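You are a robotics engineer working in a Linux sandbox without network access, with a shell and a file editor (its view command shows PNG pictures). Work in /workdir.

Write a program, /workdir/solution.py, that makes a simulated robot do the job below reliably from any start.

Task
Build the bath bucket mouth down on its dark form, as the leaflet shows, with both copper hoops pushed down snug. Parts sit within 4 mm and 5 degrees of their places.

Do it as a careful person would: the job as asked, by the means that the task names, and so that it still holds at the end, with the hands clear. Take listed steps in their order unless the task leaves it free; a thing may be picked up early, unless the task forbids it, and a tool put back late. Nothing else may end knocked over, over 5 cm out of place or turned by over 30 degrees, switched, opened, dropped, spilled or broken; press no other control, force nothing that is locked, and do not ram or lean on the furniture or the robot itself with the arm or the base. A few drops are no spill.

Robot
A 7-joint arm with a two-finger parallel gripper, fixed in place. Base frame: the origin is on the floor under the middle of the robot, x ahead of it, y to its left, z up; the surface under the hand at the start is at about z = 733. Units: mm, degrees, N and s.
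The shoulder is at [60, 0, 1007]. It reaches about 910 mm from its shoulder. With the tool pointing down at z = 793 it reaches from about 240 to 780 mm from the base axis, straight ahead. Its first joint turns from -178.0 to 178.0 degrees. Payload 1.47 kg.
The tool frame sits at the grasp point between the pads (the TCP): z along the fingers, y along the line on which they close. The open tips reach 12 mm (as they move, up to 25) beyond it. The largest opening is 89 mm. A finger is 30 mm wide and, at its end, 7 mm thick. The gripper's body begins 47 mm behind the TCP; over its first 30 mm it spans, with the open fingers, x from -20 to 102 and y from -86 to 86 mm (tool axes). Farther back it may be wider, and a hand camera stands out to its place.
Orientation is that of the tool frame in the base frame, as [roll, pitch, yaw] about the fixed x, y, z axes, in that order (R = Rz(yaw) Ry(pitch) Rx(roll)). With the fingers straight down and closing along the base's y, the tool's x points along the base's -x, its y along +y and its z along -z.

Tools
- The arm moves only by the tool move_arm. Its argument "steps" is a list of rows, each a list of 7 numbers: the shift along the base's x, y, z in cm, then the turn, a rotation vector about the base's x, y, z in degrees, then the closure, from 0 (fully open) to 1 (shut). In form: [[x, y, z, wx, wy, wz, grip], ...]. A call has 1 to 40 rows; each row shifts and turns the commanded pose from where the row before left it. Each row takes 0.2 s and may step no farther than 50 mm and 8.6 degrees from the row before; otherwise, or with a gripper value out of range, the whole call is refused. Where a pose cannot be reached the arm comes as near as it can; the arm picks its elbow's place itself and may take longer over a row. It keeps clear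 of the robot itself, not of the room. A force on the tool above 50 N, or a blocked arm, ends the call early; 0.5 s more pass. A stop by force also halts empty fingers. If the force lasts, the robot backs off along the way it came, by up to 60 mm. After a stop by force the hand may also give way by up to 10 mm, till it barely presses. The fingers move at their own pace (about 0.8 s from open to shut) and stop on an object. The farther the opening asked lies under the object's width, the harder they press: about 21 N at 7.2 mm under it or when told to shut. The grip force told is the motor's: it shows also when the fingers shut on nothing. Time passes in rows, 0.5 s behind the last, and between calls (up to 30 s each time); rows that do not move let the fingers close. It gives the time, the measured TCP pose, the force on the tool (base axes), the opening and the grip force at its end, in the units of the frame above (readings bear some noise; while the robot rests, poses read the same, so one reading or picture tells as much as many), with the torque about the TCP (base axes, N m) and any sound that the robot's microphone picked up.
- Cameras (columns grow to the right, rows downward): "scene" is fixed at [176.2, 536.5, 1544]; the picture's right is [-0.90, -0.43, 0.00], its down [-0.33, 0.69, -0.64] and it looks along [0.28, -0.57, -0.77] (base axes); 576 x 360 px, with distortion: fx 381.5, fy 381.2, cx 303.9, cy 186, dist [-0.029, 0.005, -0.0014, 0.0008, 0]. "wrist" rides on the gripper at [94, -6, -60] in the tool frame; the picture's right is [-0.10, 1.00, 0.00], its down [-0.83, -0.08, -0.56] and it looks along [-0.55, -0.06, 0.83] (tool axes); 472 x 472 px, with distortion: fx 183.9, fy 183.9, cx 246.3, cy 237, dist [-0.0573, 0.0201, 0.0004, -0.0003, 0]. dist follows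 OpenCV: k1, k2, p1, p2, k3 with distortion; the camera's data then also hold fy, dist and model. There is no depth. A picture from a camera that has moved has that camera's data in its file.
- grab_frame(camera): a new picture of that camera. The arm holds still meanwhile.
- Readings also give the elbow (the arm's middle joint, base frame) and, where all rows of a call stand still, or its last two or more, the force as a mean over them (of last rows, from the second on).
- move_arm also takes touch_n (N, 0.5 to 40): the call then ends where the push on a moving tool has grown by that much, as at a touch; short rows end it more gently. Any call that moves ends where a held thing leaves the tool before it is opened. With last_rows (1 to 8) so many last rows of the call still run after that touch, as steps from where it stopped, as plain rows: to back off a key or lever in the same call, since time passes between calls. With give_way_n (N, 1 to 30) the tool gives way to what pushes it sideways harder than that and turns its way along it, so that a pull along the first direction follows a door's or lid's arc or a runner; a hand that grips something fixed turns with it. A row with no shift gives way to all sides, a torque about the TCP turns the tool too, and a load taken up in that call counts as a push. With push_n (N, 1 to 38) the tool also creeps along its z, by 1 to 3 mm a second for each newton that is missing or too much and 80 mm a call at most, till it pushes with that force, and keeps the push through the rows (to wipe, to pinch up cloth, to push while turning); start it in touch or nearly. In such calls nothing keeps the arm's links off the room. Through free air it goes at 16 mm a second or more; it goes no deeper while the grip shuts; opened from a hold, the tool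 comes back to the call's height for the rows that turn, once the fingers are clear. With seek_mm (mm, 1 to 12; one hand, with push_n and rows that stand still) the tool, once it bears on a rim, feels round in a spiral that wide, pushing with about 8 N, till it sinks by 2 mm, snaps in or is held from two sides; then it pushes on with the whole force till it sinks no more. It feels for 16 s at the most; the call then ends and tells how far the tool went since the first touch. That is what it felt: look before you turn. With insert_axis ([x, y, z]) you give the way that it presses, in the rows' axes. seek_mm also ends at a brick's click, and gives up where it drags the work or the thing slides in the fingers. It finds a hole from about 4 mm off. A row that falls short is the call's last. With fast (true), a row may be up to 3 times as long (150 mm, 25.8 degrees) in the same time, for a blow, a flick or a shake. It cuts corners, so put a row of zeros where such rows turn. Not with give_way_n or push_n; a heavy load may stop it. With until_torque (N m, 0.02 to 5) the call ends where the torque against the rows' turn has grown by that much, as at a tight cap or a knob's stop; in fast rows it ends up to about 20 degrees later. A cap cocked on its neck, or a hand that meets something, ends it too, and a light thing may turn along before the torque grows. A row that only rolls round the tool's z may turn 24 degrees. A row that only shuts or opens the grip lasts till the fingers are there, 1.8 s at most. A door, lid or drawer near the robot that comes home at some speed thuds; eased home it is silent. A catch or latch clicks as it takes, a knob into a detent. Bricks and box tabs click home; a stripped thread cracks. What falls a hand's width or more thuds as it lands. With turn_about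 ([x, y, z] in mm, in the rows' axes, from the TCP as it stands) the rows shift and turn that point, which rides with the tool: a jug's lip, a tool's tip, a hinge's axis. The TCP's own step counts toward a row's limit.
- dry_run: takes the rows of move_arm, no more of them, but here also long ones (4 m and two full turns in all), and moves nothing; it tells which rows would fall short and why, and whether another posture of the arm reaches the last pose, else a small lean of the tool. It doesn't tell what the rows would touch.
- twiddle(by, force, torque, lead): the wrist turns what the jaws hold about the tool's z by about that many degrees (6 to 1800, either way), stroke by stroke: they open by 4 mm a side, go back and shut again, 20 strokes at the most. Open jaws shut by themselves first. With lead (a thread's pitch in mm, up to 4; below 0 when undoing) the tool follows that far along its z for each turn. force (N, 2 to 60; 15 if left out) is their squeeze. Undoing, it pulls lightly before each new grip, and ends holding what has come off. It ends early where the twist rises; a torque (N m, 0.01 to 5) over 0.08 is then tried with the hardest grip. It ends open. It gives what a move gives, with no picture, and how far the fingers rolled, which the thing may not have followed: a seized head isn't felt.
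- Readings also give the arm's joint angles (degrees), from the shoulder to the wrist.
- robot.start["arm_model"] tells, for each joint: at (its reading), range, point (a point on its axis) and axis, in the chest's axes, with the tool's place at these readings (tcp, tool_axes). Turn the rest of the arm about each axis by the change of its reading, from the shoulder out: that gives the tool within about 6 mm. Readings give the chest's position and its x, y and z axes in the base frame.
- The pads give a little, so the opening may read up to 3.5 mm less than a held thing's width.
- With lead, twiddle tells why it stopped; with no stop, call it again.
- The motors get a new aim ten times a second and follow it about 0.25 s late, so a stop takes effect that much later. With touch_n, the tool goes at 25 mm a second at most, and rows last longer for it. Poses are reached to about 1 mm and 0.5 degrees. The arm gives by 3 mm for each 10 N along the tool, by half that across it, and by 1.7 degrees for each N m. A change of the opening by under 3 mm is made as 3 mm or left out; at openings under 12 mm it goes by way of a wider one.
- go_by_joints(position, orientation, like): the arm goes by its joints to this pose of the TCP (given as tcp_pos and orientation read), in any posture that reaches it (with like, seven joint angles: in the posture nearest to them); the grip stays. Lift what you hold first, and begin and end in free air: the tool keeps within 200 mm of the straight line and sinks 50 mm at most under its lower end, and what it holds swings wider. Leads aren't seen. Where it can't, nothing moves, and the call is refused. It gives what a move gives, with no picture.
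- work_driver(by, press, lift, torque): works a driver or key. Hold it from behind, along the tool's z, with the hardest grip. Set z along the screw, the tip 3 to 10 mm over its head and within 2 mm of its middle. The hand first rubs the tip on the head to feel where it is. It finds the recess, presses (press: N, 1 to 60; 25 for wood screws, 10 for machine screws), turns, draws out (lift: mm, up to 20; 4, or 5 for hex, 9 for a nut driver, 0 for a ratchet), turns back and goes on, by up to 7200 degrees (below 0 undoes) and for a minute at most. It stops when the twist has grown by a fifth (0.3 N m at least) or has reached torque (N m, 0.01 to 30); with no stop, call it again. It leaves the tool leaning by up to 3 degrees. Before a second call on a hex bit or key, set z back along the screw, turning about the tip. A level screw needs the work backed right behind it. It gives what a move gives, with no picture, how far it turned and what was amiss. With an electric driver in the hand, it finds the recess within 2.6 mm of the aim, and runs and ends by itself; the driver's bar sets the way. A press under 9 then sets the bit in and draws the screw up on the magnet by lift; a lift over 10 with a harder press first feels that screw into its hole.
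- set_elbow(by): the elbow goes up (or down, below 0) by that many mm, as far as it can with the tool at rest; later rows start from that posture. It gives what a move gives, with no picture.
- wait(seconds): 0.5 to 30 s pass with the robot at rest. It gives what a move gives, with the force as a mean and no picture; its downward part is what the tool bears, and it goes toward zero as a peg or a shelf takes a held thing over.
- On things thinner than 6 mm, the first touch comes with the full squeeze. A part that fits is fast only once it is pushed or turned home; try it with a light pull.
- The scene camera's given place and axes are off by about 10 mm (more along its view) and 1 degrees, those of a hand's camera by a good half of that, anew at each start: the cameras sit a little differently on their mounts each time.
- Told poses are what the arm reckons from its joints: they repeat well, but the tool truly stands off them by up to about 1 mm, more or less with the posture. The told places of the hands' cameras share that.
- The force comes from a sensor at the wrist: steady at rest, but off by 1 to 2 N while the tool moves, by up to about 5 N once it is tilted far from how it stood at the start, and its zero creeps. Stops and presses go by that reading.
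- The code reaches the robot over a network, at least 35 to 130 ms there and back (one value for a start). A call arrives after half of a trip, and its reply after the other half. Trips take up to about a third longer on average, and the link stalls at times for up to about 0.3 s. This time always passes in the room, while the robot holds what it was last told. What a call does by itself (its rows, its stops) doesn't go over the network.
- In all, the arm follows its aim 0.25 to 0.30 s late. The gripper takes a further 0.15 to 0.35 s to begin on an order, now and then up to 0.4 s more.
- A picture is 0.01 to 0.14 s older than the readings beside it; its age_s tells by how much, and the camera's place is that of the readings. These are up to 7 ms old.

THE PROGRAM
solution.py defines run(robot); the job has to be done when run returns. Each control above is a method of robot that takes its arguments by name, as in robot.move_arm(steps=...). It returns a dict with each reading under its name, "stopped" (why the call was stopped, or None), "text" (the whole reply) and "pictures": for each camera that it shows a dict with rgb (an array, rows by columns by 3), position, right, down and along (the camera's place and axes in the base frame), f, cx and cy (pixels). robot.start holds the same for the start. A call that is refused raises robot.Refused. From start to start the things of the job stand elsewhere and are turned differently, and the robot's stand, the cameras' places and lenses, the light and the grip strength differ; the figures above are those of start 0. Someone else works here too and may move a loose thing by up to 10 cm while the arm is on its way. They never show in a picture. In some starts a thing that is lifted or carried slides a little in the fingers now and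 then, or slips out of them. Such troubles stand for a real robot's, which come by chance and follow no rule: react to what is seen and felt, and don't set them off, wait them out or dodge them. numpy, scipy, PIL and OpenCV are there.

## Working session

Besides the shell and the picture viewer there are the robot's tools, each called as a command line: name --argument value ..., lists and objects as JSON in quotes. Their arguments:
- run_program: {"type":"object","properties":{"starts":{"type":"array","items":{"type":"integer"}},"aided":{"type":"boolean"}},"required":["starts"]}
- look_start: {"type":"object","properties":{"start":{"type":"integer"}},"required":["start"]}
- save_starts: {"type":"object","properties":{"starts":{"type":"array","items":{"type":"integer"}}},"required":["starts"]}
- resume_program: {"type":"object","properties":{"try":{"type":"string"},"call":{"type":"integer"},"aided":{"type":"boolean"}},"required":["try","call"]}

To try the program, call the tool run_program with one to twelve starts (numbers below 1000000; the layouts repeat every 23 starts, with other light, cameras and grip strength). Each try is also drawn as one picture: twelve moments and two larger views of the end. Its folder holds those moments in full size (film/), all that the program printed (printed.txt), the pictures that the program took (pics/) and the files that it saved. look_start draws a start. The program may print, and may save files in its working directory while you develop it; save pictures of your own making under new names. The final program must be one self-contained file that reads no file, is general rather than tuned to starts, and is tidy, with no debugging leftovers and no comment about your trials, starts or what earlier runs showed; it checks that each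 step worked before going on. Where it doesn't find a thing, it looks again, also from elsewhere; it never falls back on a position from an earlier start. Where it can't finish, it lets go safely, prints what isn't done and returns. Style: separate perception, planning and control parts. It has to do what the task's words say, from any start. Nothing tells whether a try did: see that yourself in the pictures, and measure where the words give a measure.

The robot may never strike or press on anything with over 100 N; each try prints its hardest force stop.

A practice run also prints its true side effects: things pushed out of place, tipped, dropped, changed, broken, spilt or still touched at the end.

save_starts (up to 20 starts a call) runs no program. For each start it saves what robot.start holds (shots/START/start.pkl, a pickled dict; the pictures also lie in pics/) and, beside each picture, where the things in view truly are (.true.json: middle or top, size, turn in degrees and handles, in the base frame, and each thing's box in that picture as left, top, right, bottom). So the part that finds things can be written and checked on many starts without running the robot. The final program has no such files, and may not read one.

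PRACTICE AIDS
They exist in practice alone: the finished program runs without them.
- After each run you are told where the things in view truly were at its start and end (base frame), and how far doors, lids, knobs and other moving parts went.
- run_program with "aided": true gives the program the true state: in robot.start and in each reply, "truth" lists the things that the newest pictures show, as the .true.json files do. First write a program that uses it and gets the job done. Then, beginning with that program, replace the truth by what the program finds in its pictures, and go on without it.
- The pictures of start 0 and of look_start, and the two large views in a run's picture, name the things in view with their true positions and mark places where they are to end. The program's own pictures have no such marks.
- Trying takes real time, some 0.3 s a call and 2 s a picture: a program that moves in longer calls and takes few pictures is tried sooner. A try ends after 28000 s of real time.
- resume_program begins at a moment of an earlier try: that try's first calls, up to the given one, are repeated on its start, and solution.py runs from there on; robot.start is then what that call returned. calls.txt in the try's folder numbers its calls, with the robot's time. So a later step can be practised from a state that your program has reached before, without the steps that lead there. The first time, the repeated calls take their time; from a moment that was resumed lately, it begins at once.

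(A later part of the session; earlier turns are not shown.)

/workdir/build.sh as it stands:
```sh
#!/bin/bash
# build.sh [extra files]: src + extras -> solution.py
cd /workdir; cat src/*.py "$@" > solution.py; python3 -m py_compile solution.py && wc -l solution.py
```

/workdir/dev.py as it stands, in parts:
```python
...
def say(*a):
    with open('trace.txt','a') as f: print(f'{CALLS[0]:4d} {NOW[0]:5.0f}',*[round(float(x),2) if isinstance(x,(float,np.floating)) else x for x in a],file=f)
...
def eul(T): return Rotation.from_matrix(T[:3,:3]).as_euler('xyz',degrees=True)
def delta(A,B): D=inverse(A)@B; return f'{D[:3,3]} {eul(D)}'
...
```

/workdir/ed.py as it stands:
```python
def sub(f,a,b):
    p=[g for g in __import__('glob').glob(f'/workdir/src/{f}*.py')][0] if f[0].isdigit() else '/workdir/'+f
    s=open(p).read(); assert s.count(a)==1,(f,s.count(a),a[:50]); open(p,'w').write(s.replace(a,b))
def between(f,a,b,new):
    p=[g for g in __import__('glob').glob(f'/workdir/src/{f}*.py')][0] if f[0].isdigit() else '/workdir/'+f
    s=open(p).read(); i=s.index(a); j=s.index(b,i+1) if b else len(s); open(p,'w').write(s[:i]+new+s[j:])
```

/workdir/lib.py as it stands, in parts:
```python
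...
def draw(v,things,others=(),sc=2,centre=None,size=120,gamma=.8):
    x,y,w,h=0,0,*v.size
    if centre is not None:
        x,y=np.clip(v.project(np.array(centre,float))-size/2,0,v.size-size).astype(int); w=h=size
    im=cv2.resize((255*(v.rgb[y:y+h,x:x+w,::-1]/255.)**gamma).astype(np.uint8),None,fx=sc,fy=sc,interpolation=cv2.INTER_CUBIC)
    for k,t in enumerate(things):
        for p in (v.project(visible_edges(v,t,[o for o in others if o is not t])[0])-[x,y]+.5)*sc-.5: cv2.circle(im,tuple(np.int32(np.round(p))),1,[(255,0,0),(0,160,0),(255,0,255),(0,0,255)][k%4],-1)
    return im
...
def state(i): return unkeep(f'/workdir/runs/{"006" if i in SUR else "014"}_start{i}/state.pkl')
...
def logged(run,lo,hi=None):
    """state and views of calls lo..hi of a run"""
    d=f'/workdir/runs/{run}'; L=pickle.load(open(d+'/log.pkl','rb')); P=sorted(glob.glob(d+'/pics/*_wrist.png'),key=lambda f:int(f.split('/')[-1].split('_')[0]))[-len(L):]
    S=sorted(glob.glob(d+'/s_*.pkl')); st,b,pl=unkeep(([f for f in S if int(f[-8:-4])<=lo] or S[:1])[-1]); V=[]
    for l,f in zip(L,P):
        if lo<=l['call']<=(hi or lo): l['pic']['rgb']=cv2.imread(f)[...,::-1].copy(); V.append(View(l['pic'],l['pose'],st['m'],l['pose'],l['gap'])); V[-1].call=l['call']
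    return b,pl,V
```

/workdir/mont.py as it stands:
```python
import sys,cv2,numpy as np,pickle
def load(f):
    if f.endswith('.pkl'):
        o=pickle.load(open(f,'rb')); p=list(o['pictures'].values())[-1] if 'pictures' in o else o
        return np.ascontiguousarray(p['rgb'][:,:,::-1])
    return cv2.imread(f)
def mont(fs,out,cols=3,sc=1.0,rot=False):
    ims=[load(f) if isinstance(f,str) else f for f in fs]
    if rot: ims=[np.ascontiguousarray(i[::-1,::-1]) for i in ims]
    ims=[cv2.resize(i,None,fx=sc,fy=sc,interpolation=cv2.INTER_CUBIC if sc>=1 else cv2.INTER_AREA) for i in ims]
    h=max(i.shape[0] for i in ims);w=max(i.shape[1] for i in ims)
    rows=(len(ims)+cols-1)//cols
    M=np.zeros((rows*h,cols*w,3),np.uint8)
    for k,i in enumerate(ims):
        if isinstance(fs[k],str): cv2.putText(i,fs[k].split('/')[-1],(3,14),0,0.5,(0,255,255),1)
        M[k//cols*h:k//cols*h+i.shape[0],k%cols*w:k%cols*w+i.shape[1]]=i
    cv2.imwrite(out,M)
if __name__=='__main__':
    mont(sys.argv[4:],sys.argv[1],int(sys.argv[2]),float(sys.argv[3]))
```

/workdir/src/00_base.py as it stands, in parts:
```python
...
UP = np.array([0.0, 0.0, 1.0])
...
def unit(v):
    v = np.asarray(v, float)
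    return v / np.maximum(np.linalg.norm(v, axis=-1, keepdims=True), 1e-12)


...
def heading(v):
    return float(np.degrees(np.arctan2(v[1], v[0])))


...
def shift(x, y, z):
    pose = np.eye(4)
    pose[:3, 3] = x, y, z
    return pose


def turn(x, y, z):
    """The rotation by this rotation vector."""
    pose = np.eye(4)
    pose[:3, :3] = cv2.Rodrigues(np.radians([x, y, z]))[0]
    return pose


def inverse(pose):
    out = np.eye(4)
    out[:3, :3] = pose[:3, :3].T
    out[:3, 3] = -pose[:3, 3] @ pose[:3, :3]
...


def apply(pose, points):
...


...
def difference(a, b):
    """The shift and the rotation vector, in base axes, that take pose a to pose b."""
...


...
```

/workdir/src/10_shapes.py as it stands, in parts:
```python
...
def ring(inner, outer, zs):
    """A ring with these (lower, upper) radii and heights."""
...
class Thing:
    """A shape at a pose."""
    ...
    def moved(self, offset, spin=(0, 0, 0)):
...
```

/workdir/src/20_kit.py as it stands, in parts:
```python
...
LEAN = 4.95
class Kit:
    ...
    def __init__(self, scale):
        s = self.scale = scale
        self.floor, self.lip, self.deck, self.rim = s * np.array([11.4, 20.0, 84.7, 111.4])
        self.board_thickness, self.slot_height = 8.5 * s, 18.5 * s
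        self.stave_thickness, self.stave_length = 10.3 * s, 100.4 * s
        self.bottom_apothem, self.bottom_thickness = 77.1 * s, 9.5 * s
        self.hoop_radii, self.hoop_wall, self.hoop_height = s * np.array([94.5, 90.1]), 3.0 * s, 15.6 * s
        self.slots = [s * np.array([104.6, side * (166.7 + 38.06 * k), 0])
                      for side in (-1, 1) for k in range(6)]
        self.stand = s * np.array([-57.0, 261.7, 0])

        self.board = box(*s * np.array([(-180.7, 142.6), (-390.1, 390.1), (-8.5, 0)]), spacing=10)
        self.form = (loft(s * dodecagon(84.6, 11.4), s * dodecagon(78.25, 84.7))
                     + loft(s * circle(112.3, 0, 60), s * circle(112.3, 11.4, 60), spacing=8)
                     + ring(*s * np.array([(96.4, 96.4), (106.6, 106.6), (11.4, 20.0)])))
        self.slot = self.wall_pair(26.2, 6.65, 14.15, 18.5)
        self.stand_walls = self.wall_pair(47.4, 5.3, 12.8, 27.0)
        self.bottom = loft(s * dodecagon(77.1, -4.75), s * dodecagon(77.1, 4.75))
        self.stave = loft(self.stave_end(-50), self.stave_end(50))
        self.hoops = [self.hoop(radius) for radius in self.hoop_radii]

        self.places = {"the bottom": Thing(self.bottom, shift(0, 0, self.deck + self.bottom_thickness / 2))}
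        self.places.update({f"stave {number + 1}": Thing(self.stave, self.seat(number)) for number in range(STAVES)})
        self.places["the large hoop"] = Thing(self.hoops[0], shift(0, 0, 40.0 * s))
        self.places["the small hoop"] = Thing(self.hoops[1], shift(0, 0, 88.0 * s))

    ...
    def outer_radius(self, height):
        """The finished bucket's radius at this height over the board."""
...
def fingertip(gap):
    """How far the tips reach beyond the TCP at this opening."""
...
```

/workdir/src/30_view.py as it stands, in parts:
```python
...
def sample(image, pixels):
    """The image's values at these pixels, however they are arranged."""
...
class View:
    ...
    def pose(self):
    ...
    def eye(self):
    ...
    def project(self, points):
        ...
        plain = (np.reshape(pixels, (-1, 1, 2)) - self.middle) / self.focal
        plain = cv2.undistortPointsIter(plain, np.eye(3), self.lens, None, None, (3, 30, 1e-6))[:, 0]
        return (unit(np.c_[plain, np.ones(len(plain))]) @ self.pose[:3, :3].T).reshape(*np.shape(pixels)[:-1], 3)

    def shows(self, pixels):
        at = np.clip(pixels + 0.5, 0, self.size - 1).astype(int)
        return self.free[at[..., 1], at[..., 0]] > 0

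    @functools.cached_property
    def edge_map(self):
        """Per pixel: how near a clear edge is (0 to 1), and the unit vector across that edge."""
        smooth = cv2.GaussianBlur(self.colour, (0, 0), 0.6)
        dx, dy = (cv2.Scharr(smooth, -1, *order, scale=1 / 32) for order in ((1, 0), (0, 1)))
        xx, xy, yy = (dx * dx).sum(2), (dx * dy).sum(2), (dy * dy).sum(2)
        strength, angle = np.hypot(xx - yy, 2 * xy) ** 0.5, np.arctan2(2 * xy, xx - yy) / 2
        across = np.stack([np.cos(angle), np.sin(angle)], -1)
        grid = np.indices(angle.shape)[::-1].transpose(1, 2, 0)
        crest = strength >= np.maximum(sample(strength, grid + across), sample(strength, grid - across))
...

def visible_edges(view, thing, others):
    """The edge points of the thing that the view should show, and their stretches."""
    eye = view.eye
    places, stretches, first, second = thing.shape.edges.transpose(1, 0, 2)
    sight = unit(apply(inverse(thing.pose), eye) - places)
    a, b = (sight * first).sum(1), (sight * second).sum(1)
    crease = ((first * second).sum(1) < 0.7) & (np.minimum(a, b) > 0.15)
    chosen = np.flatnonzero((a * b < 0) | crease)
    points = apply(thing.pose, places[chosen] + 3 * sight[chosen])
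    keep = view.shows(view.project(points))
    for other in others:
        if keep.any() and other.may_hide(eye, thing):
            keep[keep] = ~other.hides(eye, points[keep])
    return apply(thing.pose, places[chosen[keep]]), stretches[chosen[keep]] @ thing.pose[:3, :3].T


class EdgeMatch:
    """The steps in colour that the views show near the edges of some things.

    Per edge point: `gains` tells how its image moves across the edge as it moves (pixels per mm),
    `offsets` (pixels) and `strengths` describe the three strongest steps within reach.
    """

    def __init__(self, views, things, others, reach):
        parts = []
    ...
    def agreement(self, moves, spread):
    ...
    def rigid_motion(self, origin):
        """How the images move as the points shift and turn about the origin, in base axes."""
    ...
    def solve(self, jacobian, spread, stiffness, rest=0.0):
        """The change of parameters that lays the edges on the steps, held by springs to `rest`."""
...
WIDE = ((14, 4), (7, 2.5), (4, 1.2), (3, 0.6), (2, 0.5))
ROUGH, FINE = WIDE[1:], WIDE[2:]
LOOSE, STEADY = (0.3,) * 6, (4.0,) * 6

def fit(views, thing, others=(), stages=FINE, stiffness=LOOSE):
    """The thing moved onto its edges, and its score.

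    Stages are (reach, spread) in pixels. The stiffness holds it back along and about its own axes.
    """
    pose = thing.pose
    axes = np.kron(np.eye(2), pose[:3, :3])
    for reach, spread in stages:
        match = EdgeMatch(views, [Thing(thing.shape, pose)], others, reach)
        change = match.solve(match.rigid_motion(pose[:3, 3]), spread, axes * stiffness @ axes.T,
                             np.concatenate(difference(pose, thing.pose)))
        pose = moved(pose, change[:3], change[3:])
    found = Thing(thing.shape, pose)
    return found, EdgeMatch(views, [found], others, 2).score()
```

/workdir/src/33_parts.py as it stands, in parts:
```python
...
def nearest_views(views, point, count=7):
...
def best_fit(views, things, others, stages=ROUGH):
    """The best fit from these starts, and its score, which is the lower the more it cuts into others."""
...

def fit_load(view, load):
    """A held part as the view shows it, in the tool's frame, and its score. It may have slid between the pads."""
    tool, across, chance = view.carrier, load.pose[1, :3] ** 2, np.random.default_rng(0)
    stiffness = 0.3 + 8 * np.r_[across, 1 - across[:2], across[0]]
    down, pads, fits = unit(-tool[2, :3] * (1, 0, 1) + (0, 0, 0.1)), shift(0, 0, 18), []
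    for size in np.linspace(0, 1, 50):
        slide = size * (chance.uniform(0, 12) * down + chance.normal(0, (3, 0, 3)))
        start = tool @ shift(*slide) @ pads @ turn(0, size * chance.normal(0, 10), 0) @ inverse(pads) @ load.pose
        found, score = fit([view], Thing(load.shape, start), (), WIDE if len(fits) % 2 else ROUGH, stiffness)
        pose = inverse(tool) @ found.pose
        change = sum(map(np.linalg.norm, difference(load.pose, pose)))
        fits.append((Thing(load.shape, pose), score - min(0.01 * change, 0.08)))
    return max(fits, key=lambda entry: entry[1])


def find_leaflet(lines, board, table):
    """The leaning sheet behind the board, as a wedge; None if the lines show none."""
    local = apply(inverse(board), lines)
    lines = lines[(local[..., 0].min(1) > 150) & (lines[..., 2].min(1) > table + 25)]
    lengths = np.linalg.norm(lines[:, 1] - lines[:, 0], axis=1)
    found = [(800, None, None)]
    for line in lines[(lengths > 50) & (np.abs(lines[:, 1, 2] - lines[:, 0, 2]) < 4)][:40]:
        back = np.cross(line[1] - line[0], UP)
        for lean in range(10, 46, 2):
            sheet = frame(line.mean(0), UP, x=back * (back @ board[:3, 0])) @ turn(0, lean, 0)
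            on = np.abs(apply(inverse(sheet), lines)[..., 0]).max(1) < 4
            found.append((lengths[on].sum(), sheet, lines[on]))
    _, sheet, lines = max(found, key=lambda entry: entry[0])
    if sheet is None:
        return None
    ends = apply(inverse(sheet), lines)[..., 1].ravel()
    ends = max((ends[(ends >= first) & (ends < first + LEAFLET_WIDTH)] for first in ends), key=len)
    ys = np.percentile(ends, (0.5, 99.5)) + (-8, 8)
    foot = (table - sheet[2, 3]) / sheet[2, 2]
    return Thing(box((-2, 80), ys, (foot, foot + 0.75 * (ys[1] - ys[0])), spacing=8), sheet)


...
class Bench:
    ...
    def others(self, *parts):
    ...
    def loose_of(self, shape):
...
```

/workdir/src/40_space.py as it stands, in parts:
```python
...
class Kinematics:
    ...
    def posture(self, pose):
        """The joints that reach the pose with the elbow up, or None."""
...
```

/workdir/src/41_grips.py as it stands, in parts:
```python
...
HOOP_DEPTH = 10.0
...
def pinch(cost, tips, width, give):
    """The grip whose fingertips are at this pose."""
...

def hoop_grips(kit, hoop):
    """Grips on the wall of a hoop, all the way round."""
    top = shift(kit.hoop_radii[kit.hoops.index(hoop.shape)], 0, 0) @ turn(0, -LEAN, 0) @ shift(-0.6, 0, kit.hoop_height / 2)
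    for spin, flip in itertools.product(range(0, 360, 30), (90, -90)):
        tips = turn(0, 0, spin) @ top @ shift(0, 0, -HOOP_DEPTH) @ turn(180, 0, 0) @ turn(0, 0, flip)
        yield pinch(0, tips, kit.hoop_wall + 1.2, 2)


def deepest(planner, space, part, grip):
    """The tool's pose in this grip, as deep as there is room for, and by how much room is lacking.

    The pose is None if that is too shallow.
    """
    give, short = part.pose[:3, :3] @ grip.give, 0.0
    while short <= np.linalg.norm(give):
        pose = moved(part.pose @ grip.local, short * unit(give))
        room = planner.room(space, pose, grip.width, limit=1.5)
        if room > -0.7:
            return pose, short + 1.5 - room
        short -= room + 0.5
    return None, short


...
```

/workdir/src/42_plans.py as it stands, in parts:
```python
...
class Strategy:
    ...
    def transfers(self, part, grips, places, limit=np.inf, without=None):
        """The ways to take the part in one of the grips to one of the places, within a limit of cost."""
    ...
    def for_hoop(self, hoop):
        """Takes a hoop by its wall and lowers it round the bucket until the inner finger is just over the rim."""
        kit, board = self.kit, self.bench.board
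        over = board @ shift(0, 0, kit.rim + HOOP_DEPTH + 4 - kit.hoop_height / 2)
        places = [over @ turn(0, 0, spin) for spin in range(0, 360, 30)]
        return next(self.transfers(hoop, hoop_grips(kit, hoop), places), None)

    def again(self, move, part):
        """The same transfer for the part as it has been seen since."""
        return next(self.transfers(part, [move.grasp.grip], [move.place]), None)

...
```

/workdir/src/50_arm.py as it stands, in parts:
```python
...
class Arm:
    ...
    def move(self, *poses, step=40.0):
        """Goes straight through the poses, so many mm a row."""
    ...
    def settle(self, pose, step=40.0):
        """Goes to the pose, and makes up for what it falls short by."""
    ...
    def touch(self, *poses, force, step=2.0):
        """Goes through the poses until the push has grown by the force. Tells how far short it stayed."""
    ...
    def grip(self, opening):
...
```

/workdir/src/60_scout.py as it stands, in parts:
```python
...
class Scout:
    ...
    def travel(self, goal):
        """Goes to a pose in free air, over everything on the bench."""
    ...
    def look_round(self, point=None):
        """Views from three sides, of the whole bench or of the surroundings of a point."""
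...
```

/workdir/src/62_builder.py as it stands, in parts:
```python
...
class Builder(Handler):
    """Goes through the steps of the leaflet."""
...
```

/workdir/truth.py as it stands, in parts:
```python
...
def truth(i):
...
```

```bash
cd /workdir && cat > x1.py <<'E'
def press(w,name,az,force,top):
    a,b=w.arm,w.bench; k=b.kit
    def at(h,out): return b.board@turn(0,0,az)@shift(k.outer_radius(h)+15+out,0,h+fingertip(0))@turn(180,0,0)
    if w.kinematics.posture(at(top,0)) is None: return
    w.travel(at(top+10,6)); a.settle(at(top+8,0.3),step=4); f=a.force
    a.touch(at(top-14,0.3),force=force,step=1.5); h=apply(inverse(b.board),a.pose[:3,3])[2]-fingertip(0)
    say('press',az,force,h/k.scale,f,a.force); a.move(at(h+10,6),step=10)
def seehoop(w,name):
    b=w.bench; V=w.look_round(b.board[:3,3]); p=b.places[name]
    t,s=best_fit(V,[p.moved(z*UP,(x,y,0)) for z in (-10,0,10,20) for x,y in ((0,0),(6,0),(-6,0),(0,6),(0,-6))],b.others(p))
    D=inverse(b.board)@t.pose; say('HOOP',s,D[:3,3]/b.kit.scale,eul(D)); return D[2,3]+b.kit.hoop_height/2+95*np.hypot(*D[2,:2])
old_fit=Builder.fit_hoop
def fh(w,name):
    old_fit(w,name)
    if name not in w.bench.built: return
    hoop=w.bench.built.pop(name); w.arm.grip(0); top=seehoop(w,name)
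    for f in (6,15,30):
        for az in (30,210,120,300): press(w,name,az+30*(f==15),f,top)
        top=seehoop(w,name)
    w.bench.built[name]=hoop
Builder.fit_hoop=fh
E
sed -i '/self.look_round(move.place\[:3, 3\])/d' src/62_builder.py; ./build.sh dev.py x1.py
```

```text
1997 solution.py
```

run_program --starts '[15,8,14,3]'

```text
start 15: the program ran to its end; ended at 1032 s after 698 calls; force stops 0; side effects: oke hoop wide is still touched; picture: runs/028_start15/film.png
truly, at the start (base frame, mm): bucket bottom middle [440.0, 171.0, 815.0], turned 175.0 degrees; bucket stave middle [577.0, 64.0, 789.0], turned 85.0 degrees; bucket stave middle [651.0, 93.0, 736.0], turned 77.0 degrees; bucket stave middle [582.0, 137.0, 789.0], turned 85.0 degrees; bucket stave middle [576.0, 174.0, 789.0], turned 85.0 degrees; bucket stave middle [685.0, 198.0, 736.0], turned -66.0 degrees; bucket stave middle [591.0, 248.0, 789.0], turned 85.0 degrees; bucket stave middle [551.0, -253.0, 789.0], turned -95.0 degrees; bucket stave middle [548.0, -290.0, 789.0], turned -95.0 degrees; bucket stave middle [546.0, -328.0, 789.0], turned -95.0 degrees; bucket stave middle [543.0, -365.0, 789.0], turned -95.0 degrees; bucket stave middle [540.0, -402.0, 789.0], turned -95.0 degrees; bucket stave middle [519.0, -439.0, 789.0], turned -93.0 degrees; large copper hoop middle [440.0, 214.0, 747.0], turned -148.0 degrees; small copper hoop middle [388.0, -389.0, 747.0], turned -37.0 degrees; bucket form middle [462.0, -87.0, 781.0], turned -95.0 degrees
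truly, at the end (base frame, mm): bucket bottom middle [463.0, -87.0, 827.0], turned 147.0 degrees; bucket stave middle [510.0, -18.0, 800.0], turned 56.0 degrees; bucket stave middle [393.0, -39.0, 800.0], turned 145.0 degrees; bucket stave middle [531.0, -135.0, 800.0], turned -33.0 degrees; bucket stave middle [499.0, -163.0, 800.0], turned -64.0 degrees; bucket stave middle [426.0, -11.0, 800.0], turned 115.0 degrees; bucket stave middle [378.0, -81.0, 800.0], turned 176.0 degrees; bucket stave middle [469.0, -4.0, 800.0], turned 86.0 degrees; bucket stave middle [386.0, -124.0, 800.0], turned -155.0 degrees; bucket stave middle [456.0, -171.0, 800.0], turned -94.0 degrees; bucket stave middle [538.0, -51.0, 800.0], turned 27.0 degrees; bucket stave middle [546.0, -95.0, 800.0], turned -3.0 degrees; bucket stave middle [414.0, -157.0, 800.0], turned -125.0 degrees; large copper hoop middle [463.0, -89.0, 886.0], turned -153.0 degrees; small copper hoop middle [388.0, -389.0, 747.0], turned -37.0 degrees; bucket form middle [462.0, -87.0, 781.0], turned -95.0 degrees
Trouble: a part did not come free
Trouble: the part in the hand is not seen where it should be
Trouble: the part in the hand is not seen where it should be
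Trouble: the part has slid too far in the fingers
missing 2

start 8: the program ran to its end; ended at 416 s after 255 calls; force stops 0; side effects: none; picture: runs/028_start8/film.png
truly, at the start (base frame, mm): bucket bottom middle [415.0, 250.0, 817.0], turned 176.0 degrees; bucket stave middle [578.0, 134.0, 789.0], turned 86.0 degrees; bucket stave middle [593.0, 173.0, 789.0], turned 85.0 degrees; bucket stave middle [668.0, 294.0, 737.0], turned -152.0 degrees; bucket stave middle [586.0, 254.0, 789.0], turned 86.0 degrees; bucket stave middle [667.0, 222.0, 737.0], turned 118.0 degrees; bucket stave middle [609.0, 330.0, 762.0], turned 50.0 degrees; bucket stave middle [557.0, -204.0, 789.0], turned -94.0 degrees; bucket stave middle [554.0, -244.0, 789.0], turned -94.0 degrees; bucket stave middle [552.0, -284.0, 789.0], turned -94.0 degrees; bucket stave middle [549.0, -324.0, 789.0], turned -94.0 degrees; bucket stave middle [532.0, -362.0, 789.0], turned -94.0 degrees; bucket stave middle [544.0, -404.0, 789.0], turned -94.0 degrees; large copper hoop middle [396.0, 286.0, 744.0], turned 151.0 degrees; small copper hoop middle [351.0, -297.0, 744.0], turned -37.0 degrees; bucket form middle [458.0, -28.0, 781.0], turned -94.0 degrees
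truly, at the end (base frame, mm): bucket bottom middle [464.0, -31.0, 830.0], turned 142.0 degrees; bucket stave middle [578.0, 134.0, 789.0], turned 86.0 degrees; bucket stave middle [593.0, 173.0, 789.0], turned 86.0 degrees; bucket stave middle [668.0, 294.0, 737.0], turned -152.0 degrees; bucket stave middle [586.0, 254.0, 789.0], turned 86.0 degrees; bucket stave middle [667.0, 222.0, 737.0], turned 118.0 degrees; bucket stave middle [609.0, 330.0, 762.0], turned 50.0 degrees; bucket stave middle [557.0, -204.0, 789.0], turned -94.0 degrees; bucket stave middle [554.0, -244.0, 789.0], turned -94.0 degrees; bucket stave middle [552.0, -284.0, 789.0], turned -94.0 degrees; bucket stave middle [549.0, -324.0, 789.0], turned -94.0 degrees; bucket stave middle [532.0, -362.0, 789.0], turned -94.0 degrees; bucket stave middle [544.0, -404.0, 789.0], turned -94.0 degrees; large copper hoop middle [396.0, 286.0, 744.0], turned 151.0 degrees; small copper hoop middle [351.0, -297.0, 744.0], turned -37.0 degrees; bucket form middle [458.0, -28.0, 781.0], turned -94.0 degrees
Trouble: the bottom does not sit in its place
Trouble: there is no way to grip the bottom
Trouble: there is no way to grip the bottom
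Trouble: there is no way to grip the bottom
missing 15

start 14: the program ran to its end; ended at 1050 s after 712 calls; force stops 0; side effects: oke hoop wide is still touched; picture: runs/028_start14/film.png
truly, at the start (base frame, mm): bucket bottom middle [400.0, 175.0, 821.0], turned 179.0 degrees; bucket stave middle [558.0, 72.0, 794.0], turned 89.0 degrees; bucket stave middle [566.0, 110.0, 794.0], turned 88.0 degrees; bucket stave middle [649.0, 185.0, 741.0], turned 142.0 degrees; bucket stave middle [556.0, 172.0, 769.0], turned 177.0 degrees; bucket stave middle [561.0, 223.0, 794.0], turned 89.0 degrees; bucket stave middle [562.0, 261.0, 794.0], turned 89.0 degrees; bucket stave middle [551.0, -248.0, 794.0], turned -91.0 degrees; bucket stave middle [550.0, -287.0, 794.0], turned -91.0 degrees; bucket stave middle [455.0, -375.0, 761.0], turned 7.0 degrees; bucket stave middle [548.0, -361.0, 794.0], turned -91.0 degrees; bucket stave middle [547.0, -399.0, 794.0], turned -91.0 degrees; bucket stave middle [546.0, -437.0, 794.0], turned -91.0 degrees; large copper hoop middle [400.0, 175.0, 752.0], turned 89.0 degrees; small copper hoop middle [350.0, -394.0, 752.0], turned -88.0 degrees; bucket form middle [450.0, -85.0, 787.0], turned -91.0 degrees
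truly, at the end (base frame, mm): bucket bottom middle [451.0, -85.0, 833.0], turned 149.0 degrees; bucket stave middle [495.0, -13.0, 806.0], turned 59.0 degrees; bucket stave middle [525.0, -44.0, 806.0], turned 29.0 degrees; bucket stave middle [378.0, -41.0, 806.0], turned 149.0 degrees; bucket stave middle [453.0, 0.0, 806.0], turned 89.0 degrees; bucket stave middle [365.0, -84.0, 806.0], turned 179.0 degrees; bucket stave middle [376.0, -126.0, 806.0], turned -151.0 degrees; bucket stave middle [536.0, -87.0, 806.0], turned -1.0 degrees; bucket stave middle [491.0, -161.0, 806.0], turned -61.0 degrees; bucket stave middle [410.0, -10.0, 806.0], turned 119.0 degrees; bucket stave middle [406.0, -158.0, 806.0], turned -121.0 degrees; bucket stave middle [523.0, -130.0, 806.0], turned -31.0 degrees; bucket stave middle [448.0, -171.0, 806.0], turned -92.0 degrees; large copper hoop middle [451.0, -85.0, 894.0], turned 89.0 degrees; small copper hoop middle [350.0, -394.0, 752.0], turned -88.0 degrees; bucket form middle [450.0, -86.0, 787.0], turned -91.0 degrees
Trouble: the part in the hand is not seen where it should be
Trouble: the part in the hand is not seen where it should be
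Trouble: the part in the hand is not seen where it should be
Trouble: the part in the hand is not seen where it should be
missing 2

start 3: the program ran to its end; ended at 1073 s after 712 calls; force stops 0; side effects: oke hoop wide is still touched; picture: runs/028_start3/film.png
truly, at the start (base frame, mm): bucket bottom middle [404.0, 175.0, 818.0], turned -179.0 degrees; bucket stave middle [562.0, 79.0, 791.0], turned 91.0 degrees; bucket stave middle [562.0, 116.0, 791.0], turned 91.0 degrees; bucket stave middle [652.0, 232.0, 740.0], turned 135.0 degrees; bucket stave middle [561.0, 190.0, 791.0], turned 91.0 degrees; bucket stave middle [561.0, 227.0, 791.0], turned 91.0 degrees; bucket stave middle [606.0, 326.0, 740.0], turned -163.0 degrees; bucket stave middle [565.0, -234.0, 791.0], turned -89.0 degrees; bucket stave middle [566.0, -271.0, 791.0], turned -89.0 degrees; bucket stave middle [566.0, -308.0, 791.0], turned -89.0 degrees; bucket stave middle [567.0, -345.0, 791.0], turned -89.0 degrees; bucket stave middle [567.0, -382.0, 791.0], turned -89.0 degrees; bucket stave middle [567.0, -419.0, 791.0], turned -89.0 degrees; large copper hoop middle [389.0, -354.0, 750.0], turned -96.0 degrees; small copper hoop middle [396.0, 209.0, 750.0], turned 84.0 degrees; bucket form middle [462.0, -78.0, 784.0], turned -89.0 degrees
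truly, at the end (base frame, mm): bucket bottom middle [462.0, -77.0, 830.0], turned 151.0 degrees; bucket stave middle [378.0, -79.0, 802.0], turned -180.0 degrees; bucket stave middle [546.0, -78.0, 802.0], turned 1.0 degrees; bucket stave middle [421.0, -6.0, 803.0], turned 121.0 degrees; bucket stave middle [534.0, -36.0, 802.0], turned 31.0 degrees; bucket stave middle [504.0, -6.0, 802.0], turned 61.0 degrees; bucket stave middle [389.0, -37.0, 802.0], turned 151.0 degrees; bucket stave middle [389.0, -120.0, 802.0], turned -149.0 degrees; bucket stave middle [533.0, -121.0, 802.0], turned -29.0 degrees; bucket stave middle [503.0, -151.0, 802.0], turned -60.0 degrees; bucket stave middle [462.0, 5.0, 802.0], turned 91.0 degrees; bucket stave middle [420.0, -151.0, 802.0], turned -120.0 degrees; bucket stave middle [462.0, -162.0, 802.0], turned -89.0 degrees; large copper hoop middle [463.0, -79.0, 892.0], turned -91.0 degrees; small copper hoop middle [396.0, 209.0, 750.0], turned 84.0 degrees; bucket form middle [462.0, -78.0, 784.0], turned -89.0 degrees
Trouble: the part has slid too far in the fingers
Trouble: the part has slid too far in the fingers
Trouble: the part has slid too far in the fingers
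Trouble: the part has slid too far in the fingers
missing 2
```

```bash
cd /workdir && for s in 15 14 3; do echo == $s; grep -B3 -m1 'come free' runs/028_start$s/trace.txt | cut -c1-130; grep -A8 -m1 'STEP the large' runs/028_start$s/trace.txt | cut -c1-130; done; sed -n 3,9p runs/028_start8/trace.txt | cut -c1-130; grep -A2 push runs/028_start3/trace.txt | cut -c1-130
```

```text
== 15
 341   513  pick [199 301  -3] h144 x-1.0 z-0.0 c8 -> [102 165  49] h90 x0.0 z1.0
 348   522   seen 0.65 [ 0.3 -0.4  0.3] [-0.1 -0.3  0. ] [199 301  -3] h144 x-1.0 z-0.0
 353   530   touch 35 10.11 [0.5 0.7 0.3] stopped in row 6: the held thi
 353   530 TROUBLE a part did not come free
 550   831 STEP the large hoop
 550   831  pick [-46 298   8] h69 x-0.0 z1.0 c0 -> [  0   0 115] h0 x0.0 z1.0
 557   842   seen 0.3 [0.1 0.4 0.2] [ 0.1  0.2 -0. ] [-46 299   8] h22 x-0.0 z1.0
 559   845   touch 8 1.3 [0.3 0.3 0. ] 
 562   850  picked True 3.6 4.13 [ 0.3  0.5 -1.5]
 566   854   load 0.26 [-1.1  1.  -2.3] [ 1.7 -0.2 -0.1]
 566   854 TROUBLE the part in the hand is not seen where it should be
 617   914 survey 13 ['[-47 299   8] h44 x-0.0 z1.0', '[ -50 -306    8] h-102 x0.0 z1.0'] 2
 617   914 STEP the large hoop
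== 14
 499   753 STEP the large hoop
 499   753  pick [-57 260   8] h168 x0.0 z1.0 c0 -> [  0   0 117] h0 x0.0 z1.0
 506   763   seen 0.28 [-1.3  1.5  0.9] [-0.6 -0.1  0.1] [-58 261   9] h116 x0.0 z1.0
 511   772  picked True 3.6 4.17 [ 1.1 -1.  -1.7]
 515   777   load 0.27 [-0.5 -0.2 -1.2] [4.4 0.3 0.4]
 515   777 TROUBLE the part in the hand is not seen where it should be
 565   841 survey 13 ['[-58 261   8] h-142 x0.0 z1.0', '[ -93 -311    8] h-56 x-0.0 z1.0'] 2
 565   841 STEP the large hoop
 565   841  pick [-58 261   8] h-142 x0.0 z1.0 c0 -> [  0   0 117] h0 x0.0 z1.0
== 3
 501   785 STEP the large hoop
 501   785  pick [ -77 -276    9] h-142 x0.0 z1.0 c0 -> [  0   0 115] h0 x0.0 z1.0
 508   794   seen 0.52 [-0.5 -0.6 -1. ] [-0.7  0.4 -0. ] [ -77 -277    8] h168 x0.0 z1.0
 513   803  picked True 2.9 4.12 [ 0.1  0.2 -0.9]
 517   808   load 0.41 [-0.5 -0.6  2.6] [ 3.8 -0.4  0.4]
 517   808 TROUBLE the part has slid too far in the fingers
 520   815   touch 5 1.22 [ 0.2 -0.5  0.6] 
 567   866 survey 13 ['[ -77 -278    9] h-164 x0.0 z1.0', '[-64 289   8] h111 x0.0 z1.0'] 2
 567   866 STEP the large hoop
  57    78 STEP the bottom
  57    78  pick [-60 275  81] h90 x1.0 z0.0 c0 -> [-13 -22  94] h0 x0.0 z1.0
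  63   116   seen 0.8 [ 0.   0.3 -0.1] [-0.1  0.   0. ] [-60 275  81] h90 x1.0 z0.0
  68   125  picked True 10.0 9.99 [ 0.  -0.1 -0.9]
  73   135   load 0.6 [-3.6  2.3  0. ] [-0.  -0.1  0.3]
 102   171   confirm 0.7 [ 6.2 -2.1  0.1] [ 0.2 -0.3 -3.7]
 102   171 TROUBLE the bottom does not sit in its place
 389   599  push [147 403  -2] h-10 x-1.0 z-0.0 -> [ 88 413  -2] h-10 x-1.0 z-0.0 lean 10 g0
 409   629   seen 0.71 [ 0.3 -0.2  0.2] [ 0.1 -0.   0.1] [147 403  -3] h-10 x-1.0 z-0.0
 409   629 STEP stave 12
 409   629  push [147 403  -3] h-10 x-1.0 z-0.0 -> [ 88 413  -3] h-10 x-1.0 z-0.0 lean 10 g0
 415   642   touch 7 37.86 [-0.5 -0.3  0.3] stopped in row 8: the force on
 417   644   touch 8 1.5 [-0.5 -0.5  0.3] 
```

```bash
cd /workdir && sed -i "s/V\[-1\].call=l\['call'\]/V[-1].call=l['call']; V[-1].load=l.get('load')/" lib.py && cat > t4.py <<'E'
from lib import *
ims=[]
for run,c in (('028_start15',566),('028_start3',517)):
    b,pl,V=logged(run,c); v=V[0]; kit=b.kit
    L,s=fit_load(v,Thing(kit.hoops[0],v.load)); T=Thing(L.shape,v.carrier@L.pose)
    ims.append(draw(v,[T],[],sc=1.6))
cv2.imwrite('v/p.png',np.hstack(ims))
E
python t4.py
```

```text
(no output)
```

View /workdir/v/p.png

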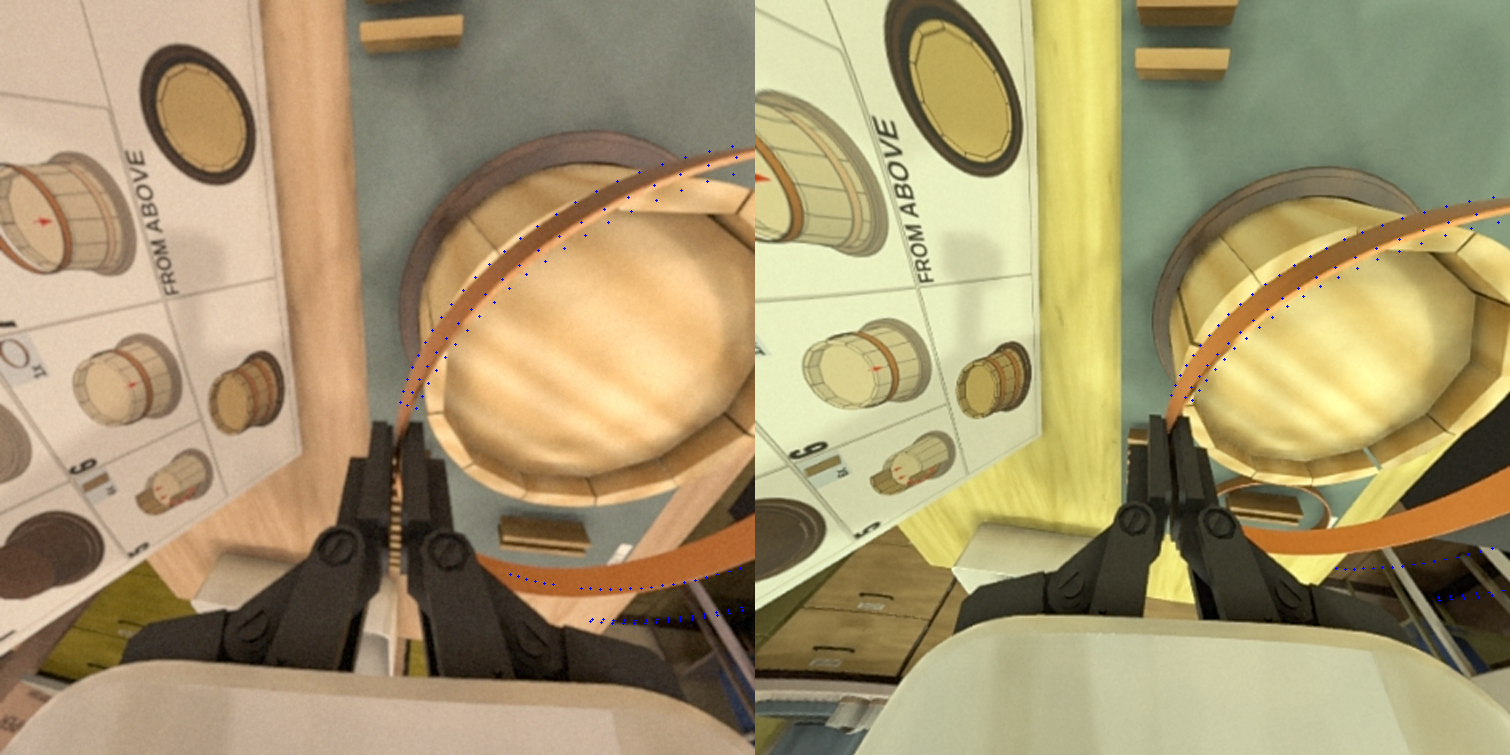

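```bash
cd /workdir && cat > t4.py <<'E'
from lib import *
from scipy.optimize import minimize
def mk(r,w,h,lean=LEAN):
    zs=np.array([-.5,.5])*h; R=r-zs*np.tan(np.radians(lean)); return ring(R-w/2,R+w/2,zs)
for run,lo,hi in (('028_start15',551,557),('028_start3',502,508),('028_start14',500,506)):
    b,pl,V=logged(run,lo,hi); kit=b.kit; s=kit.scale; V0=logged(run,1,56)[2]
    for k in (0,1):
        h=b.loose_of(kit.hoops[k])[0]; W=nearest_views(V0,h.centre,5)+(V if k==0 else []); O=b.others(h)
        def sc(x):
            t,_=fit(W,Thing(mk(*x[:3]*s,x[3]),h.pose),O,FINE); m=EdgeMatch(W,[t],O,2); return -float(m.weights@m.agreement(0,.5).max(1)/m.weights.sum())
        x0=np.array([kit.hoop_radii[k]/s,1.8,15.5,5]); r=minimize(sc,x0,method='Nelder-Mead',options=dict(initial_simplex=np.vstack([x0,x0+np.diag([.6,.6,.8,1.5])]),maxfev=90))
        print(run,k,round(s,3),r.x,round(-r.fun,2),round(-sc(np.array([x0[0],3,15.6,5])),2))
print([ (x['name'],x.get('size')) for x in truth(15) if 'hoop' in x['name']])
E
python t4.py
```

```text
028_start15 0 0.978 [94.3  2.7 15.5  3.7] 0.46 0.45
028_start15 1 0.978 [90.1  3.4 14.8  3.2] 0.66 0.62
028_start3 0 0.972 [93.9  2.8 16.   4.3] 0.58 0.57
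028_start3 1 0.972 [89.3  3.4 13.1  1. ] 0.54 0.47
028_start14 0 0.991 [94.4  2.7 15.7  3.9] 0.52 0.51
028_start14 1 0.991 [89.9  2.9 15.5  3.7] 0.61 0.59
[('large copper hoop', [187.0, 187.0, 15.0]), ('small copper hoop', [179.0, 179.0, 15.0])]
```

```bash
cd /workdir && cat > t4.py <<'E'
from lib import *
def mk(r,w,h,lean=LEAN):
    zs=np.array([-.5,.5])*h; R=r-zs*np.tan(np.radians(lean)); return ring(R-w/2,R+w/2,zs)
ims=[]
print([(np.array([x['size'][0] for x in truth(i) if 'hoop' in x['name']])/state(i)[1].kit.scale/2).round(1).tolist() for i in range(0,23,2)], np.mean([[x['size'][2]/state(i)[1].kit.scale for x in truth(i) if 'hoop' in x['name']][0] for i in range(23)]))
for run,c in (('028_start15',566),('028_start3',517),('028_start14',515)):
    b,pl,V=logged(run,c); v=V[0]; kit=b.kit; s=kit.scale; R=[]
    for w in (1,1.4,1.8,2.2,2.6,3):
        sh=mk(s*(94.95-w/2),s*w,s*15.4); P=shift(0,0,18)
        F=[fit([v],Thing(sh,v.carrier@P@turn(a,p,0)@inverse(P)@v.load),(),WIDE) for a in range(-12,13,3) for p in (-3,0,3)]
        t,sc=max(F,key=lambda f:f[1]); R.append((sc,t)); print(w,round(sc,2),delta(v.carrier@v.load,t.pose))
    t=max(R,key=lambda r:r[0])[1]
    ims.append(draw(v,[t],[],sc=4,centre=apply(v.carrier,(70,40,18)),size=120))
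cv2.imwrite('v/p.png',np.hstack(ims))
E
python t4.py
```

```text
[[95.6, 91.5], [95.6, 91.7], [95.5, 91.6], [95.6, 91.5], [95.7, 91.4], [95.8, 91.5], [95.9, 91.5], [95.8, 91.3], [95.8, 91.4], [95.7, 91.6], [95.7, 91.3], [95.5, 91.2]] 15.251133616912586
1 0.57 [-0.1  0.4 -2. ] [ 3.8 -3.3  0.1]
1.4 0.62 [-0.2  0.4 -2.5] [ 4.3 -3.3  0.2]
1.8 0.6 [ 1.1 -0.2 -9.1] [-0.1 -5.8 -0. ]
2.2 0.54 [ 1.6  0.4 -9.5] [ 0.2 -5.9 -0.1]
2.6 0.51 [  1.6   1.4 -11.2] [ 1.1 -5.6 -0.1]
3 0.51 [-0.3  0.3 -1.9] [ 4.5 -3.3 -0.1]
1 0.61 [ -1.2   0.1 -12.8] [-0.4 -6.  -0. ]
1.4 0.66 [ 1.2 -2.8  9. ] [4.4 1.  0.1]
1.8 0.65 [ 1.4 -3.  10.7] [5.2 1.7 0.1]
2.2 0.58 [ 1.2 -2.8 10. ] [5.9 1.4 0.1]
2.6 0.54 [ -1.9   0.  -14.2] [ 0.9 -6.3  0.1]
3 0.53 [ -1.7   0.1 -13.8] [ 0.7 -6.4  0.1]
1 0.61 [  0.3   0.2 -14.7] [-0.  -8.  -0.1]
1.4 0.54 [  0.4  -0.7 -15.8] [ 0.9 -7.9 -0. ]
1.8 0.55 [ -0.3  -0.5 -17.1] [ 1.6 -8.4  0. ]
2.2 0.52 [ -0.1   0.3 -17.9] [ 2.  -8.1 -0. ]
2.6 0.51 [ -0.4   0.2 -18. ] [ 2.1 -8.2  0.1]
3 0.58 [  0.4   0.4 -15.1] [ 0.4 -8.4 -0.1]
```

View /workdir/v/p.png

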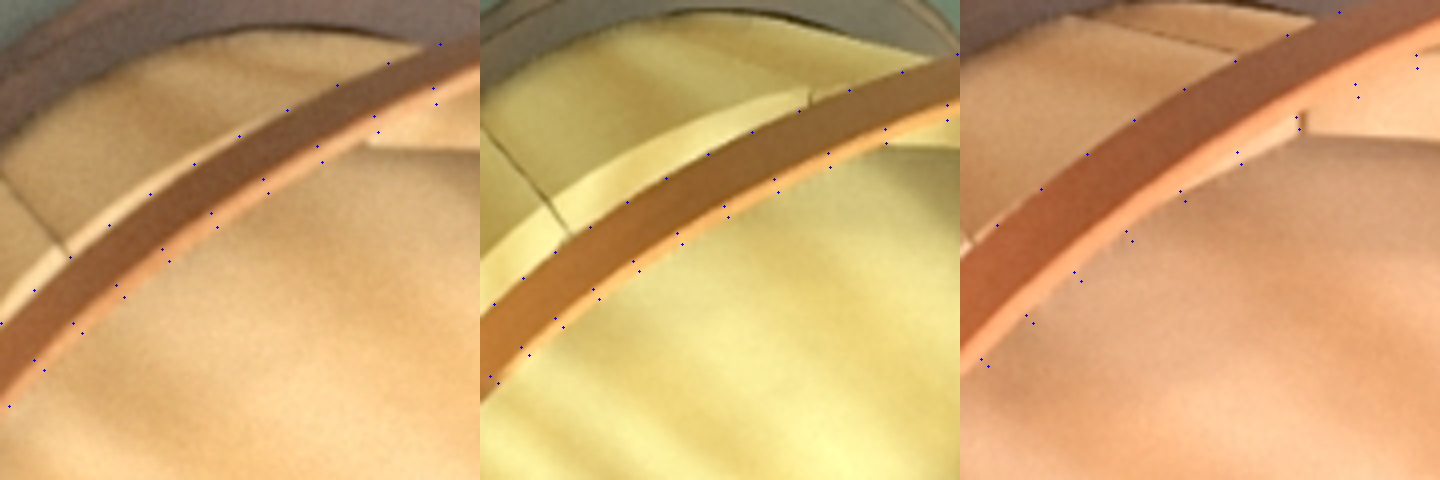

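```bash
cd /workdir && cat > t4.py <<'E'
from lib import *
import lib,inspect
src=open('src/30_view.py').read(); src=src[src.index('def visible_edges'):src.index('class EdgeMatch')].replace('> 0.15)','> 0.15) & getattr(thing.shape,"creased",True)'); exec(src,lib.__dict__)
def mk(r,w,h,c):
    zs=np.array([-.5,.5])*h; R=r-zs*np.tan(np.radians(LEAN)); s=ring(R-w/2,R+w/2,zs); s.creased=c; return s
C=[]
for run,lo,hi,c in (('028_start15',551,557,566),('028_start3',502,508,517),('028_start14',500,506,515)):
    b,pl,V=logged(run,lo,hi); kit=b.kit; s=kit.scale; V0=logged(run,1,56)[2]
    for k in (0,1):
        h=b.loose_of(kit.hoops[k])[0]; C.append((0,s,k,[h.pose],nearest_views(V0,h.centre),b.others(h)))
        if k==0: C.append((1,s,k,[h.pose],V,b.others(h)))
    v=logged(run,c)[2][0]; P=shift(0,0,18)
    C.append((2,s,0,[x for a in range(-12,13,3) for p in (-3,0,3) for x in [v.carrier@P@turn(a,p,0)@inverse(P)@v.load] if x[2,3]<(v.carrier@v.load)[2,3]-3],[v],[]))
C.sort(key=lambda c:c[0])
for w,c in ((3,True),(2,True),(1.4,True),(1.4,False),(1.8,False),(2.3,False)):
    print(w,c,*[f'{max(fit(V,Thing(mk(s*(94.35,90.1)[k],s*w,s*15.3,c),p),O,WIDE if n==2 else ROUGH)[1] for p in P):.2f}' for n,s,k,P,V,O in C])
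E
python t4.py
```

```text
3 True 0.52 0.68 0.75 0.55 0.63 0.64 0.54 0.51 0.50 0.50 0.54 0.49
2 True 0.48 0.61 0.68 0.53 0.54 0.60 0.62 0.63 0.58 0.55 0.61 0.52
1.4 True 0.49 0.64 0.68 0.54 0.53 0.57 0.62 0.62 0.59 0.62 0.64 0.53
1.4 False 0.47 0.64 0.69 0.55 0.51 0.54 0.68 0.62 0.67 0.60 0.71 0.61
1.8 False 0.46 0.61 0.64 0.52 0.54 0.56 0.63 0.65 0.63 0.62 0.66 0.60
2.3 False 0.48 0.63 0.68 0.54 0.57 0.58 0.60 0.65 0.59 0.61 0.60 0.60
```

```bash
cd /workdir && python - <<'E'
from ed import *
sub('20','s * np.array([94.5, 90.1]), 3.0 * s, 15.6 * s','s * np.array([94.35, 90.1]), 1.4 * s, 15.3 * s')
between('30','def fit(views',None,'''def fit(views, thing, others=(), stages=FINE, stiffness=LOOSE, pivot=(0, 0, 0)):
    """The thing moved onto its edges, and its score.

    Stages are (reach, spread) in pixels. The stiffness holds the pivot back along and about the thing's axes.
    """
    pose = start = thing.pose @ shift(*pivot)
    axes, back = np.kron(np.eye(2), pose[:3, :3]), inverse(shift(*pivot))
    for reach, spread in stages:
        match = EdgeMatch(views, [Thing(thing.shape, pose @ back)], others, reach)
        change = match.solve(match.rigid_motion(pose[:3, 3]), spread, axes * stiffness @ axes.T,
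                             np.concatenate(difference(pose, start)))
        pose = moved(pose, change[:3], change[3:])
    found = Thing(thing.shape, pose @ back)
    return found, EdgeMatch(views, [found], others, 2).score()


''')
sub('30','''    @functools.cached_property
    def edge_map''','''    def redness(self, points):
        """How much redder than green the picture is at these points, on average."""
        pixels = self.project(points)
        red, green, _ = np.log(sample(self.rgb, pixels[self.shows(pixels)]) + 8.0).T
        return (red - green).sum() / max(len(red), 1)

    @functools.cached_property
    def edge_map''')
between('33','def fit_load','def find_leaflet','''def copper_bonus(views, part):
    """Tells the poses of a hoop apart by colour, where edges alone would be misled."""
    wall = apply(part.pose, [hull.centre for hull in part.shape.hulls])
    return np.mean([view.redness(wall) for view in views]) if len(wall) > 1 else 0.0


def fit_load(view, load):
    """A held part as the view shows it, in the tool's frame, and its score. It may have slid or sagged."""
    tool, pads, chance = view.carrier, shift(0, 0, 18), np.random.default_rng(0)
    across, pivot = load.pose[1, :3] ** 2, (inverse(load.pose) @ pads)[:3, 3]
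    stiffness = 0.3 + 8 * np.r_[across, 1 - across[:2], across[0]]
    down, sag = unit(-tool[2, :3] * (1, 0, 1) + (0, 0, 0.1)), 0.15 * np.cross(tool[2, :3], load.centre - pads[:3, 3])
    fits = []
    for size in np.linspace(0, 1, 60):
        slide = size * (chance.uniform(0, 12) * down + chance.normal(0, (3, 0, 3)))
        spin = size * chance.normal(0, (0, 10, 0)) + chance.uniform(0, size > 0) * sag
        start = Thing(load.shape, tool @ shift(*slide) @ pads @ turn(*spin) @ inverse(pads) @ load.pose)
        found, score = fit([view], start, (), WIDE if len(fits) % 2 else ROUGH, stiffness, pivot)
        held = Thing(load.shape, inverse(tool) @ found.pose)
        change = sum(map(np.linalg.norm, difference(load.pose, held.pose)))
        fits.append((score + copper_bonus([view], found) - min(0.01 * change, 0.08), held, score))
    return max(fits, key=lambda entry: entry[0])[1:]


''')
sub('41','kit.hoop_wall + 1.2, 2)','kit.hoop_wall + 2, 2)')
E
cat > t4.py <<'E'
from lib import *
ims=[]
for run in ('028_start15','028_start3','028_start14'):
    b,pl,V=logged(run,500,720)
    for v in V:
        if v.load is not None and abs(v.load[1,3])>60:
            L=v.load@turn(0,0,heading(inverse(v.load)[:3,3])); t0=time.time()
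            r,s=fit_load(v,Thing(b.kit.hoops[0],L)); print(run,v.call,round(s,2),delta(L,r.pose),(v.carrier@r.pose)[:3,3],round(time.time()-t0,1))
E
python t4.py
```

```text
028_start15 566 0.61 [ 0.9 -0.3 -8.9] [-0.2 -6.   0. ] [463.4 -86.  891.3] 0.3
028_start15 632 0.61 [  1.1  -0.1 -11.3] [-1.1 -6.5  0. ] [462.1 -87.2 889.3] 0.3
028_start15 698 0.57 [  1.4  -0.2 -12.7] [-0.9 -7.1 -0.1] [462.9 -89.4 887.2] 0.3
028_start3 517 0.58 [  1.3  -1.  -10.4] [-0.9 -6.7  0.1] [463.4 -77.3 892.1] 0.3
028_start3 582 0.61 [  1.3  -1.  -10.1] [-0.9 -6.5  0. ] [465.1 -79.8 893.2] 0.3
028_start3 647 0.58 [  1.3  -0.6 -11.1] [-0.4 -6.6  0.1] [464.6 -76.8 891.9] 0.3
028_start3 712 0.57 [ 1.2 -0.5 -9.8] [-0.5 -6.4 -0. ] [464.4 -78.3 893. ] 0.3
028_start14 515 0.57 [  0.6   0.2 -14.2] [-0.3 -8.  -0. ] [451.3 -86.5 892.6] 0.3
028_start14 580 0.55 [ 0.8 -0.7 -9.3] [-0.7 -6.5  0.1] [451.4 -85.2 897.1] 0.3
028_start14 646 0.57 [  1.3  -0.8 -12.3] [-0.8 -7.5 -0. ] [451.4 -87.  894.4] 0.3
028_start14 712 0.57 [  1.1  -0.6 -11.7] [-0.7 -7.2 -0.1] [451.5 -85.1 895.1] 0.3
```

```bash
cd /workdir && python - <<'E'
from ed import *
between('41','def hoop_grips','def deepest','''def hoop_grips(kit, hoop):
    """Grips on a hoop's wall, on the side that its x axis points to."""
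    tips = shift(kit.hoop_radii[kit.hoops.index(hoop.shape)] - 0.6, 0, kit.hoop_height / 2 - HOOP_DEPTH)
    return [pinch(0, tips @ turn(180, 0, 0) @ turn(0, 0, flip), kit.hoop_wall + 2, 2) for flip in (90, -90)]


''')
between('42','        return next(self.transfers(hoop','    def again','''        for limit, pose in itertools.product((1, 20), [hoop.pose @ turn(0, 0, spin) for spin in range(0, 360, 20)]):
            hoop.pose = pose
            for move in self.transfers(hoop, hoop_grips(kit, hoop), places, limit):
                return move
        return None

''')
E
./build.sh dev.py x1.py
```

```text
2014 solution.py
```

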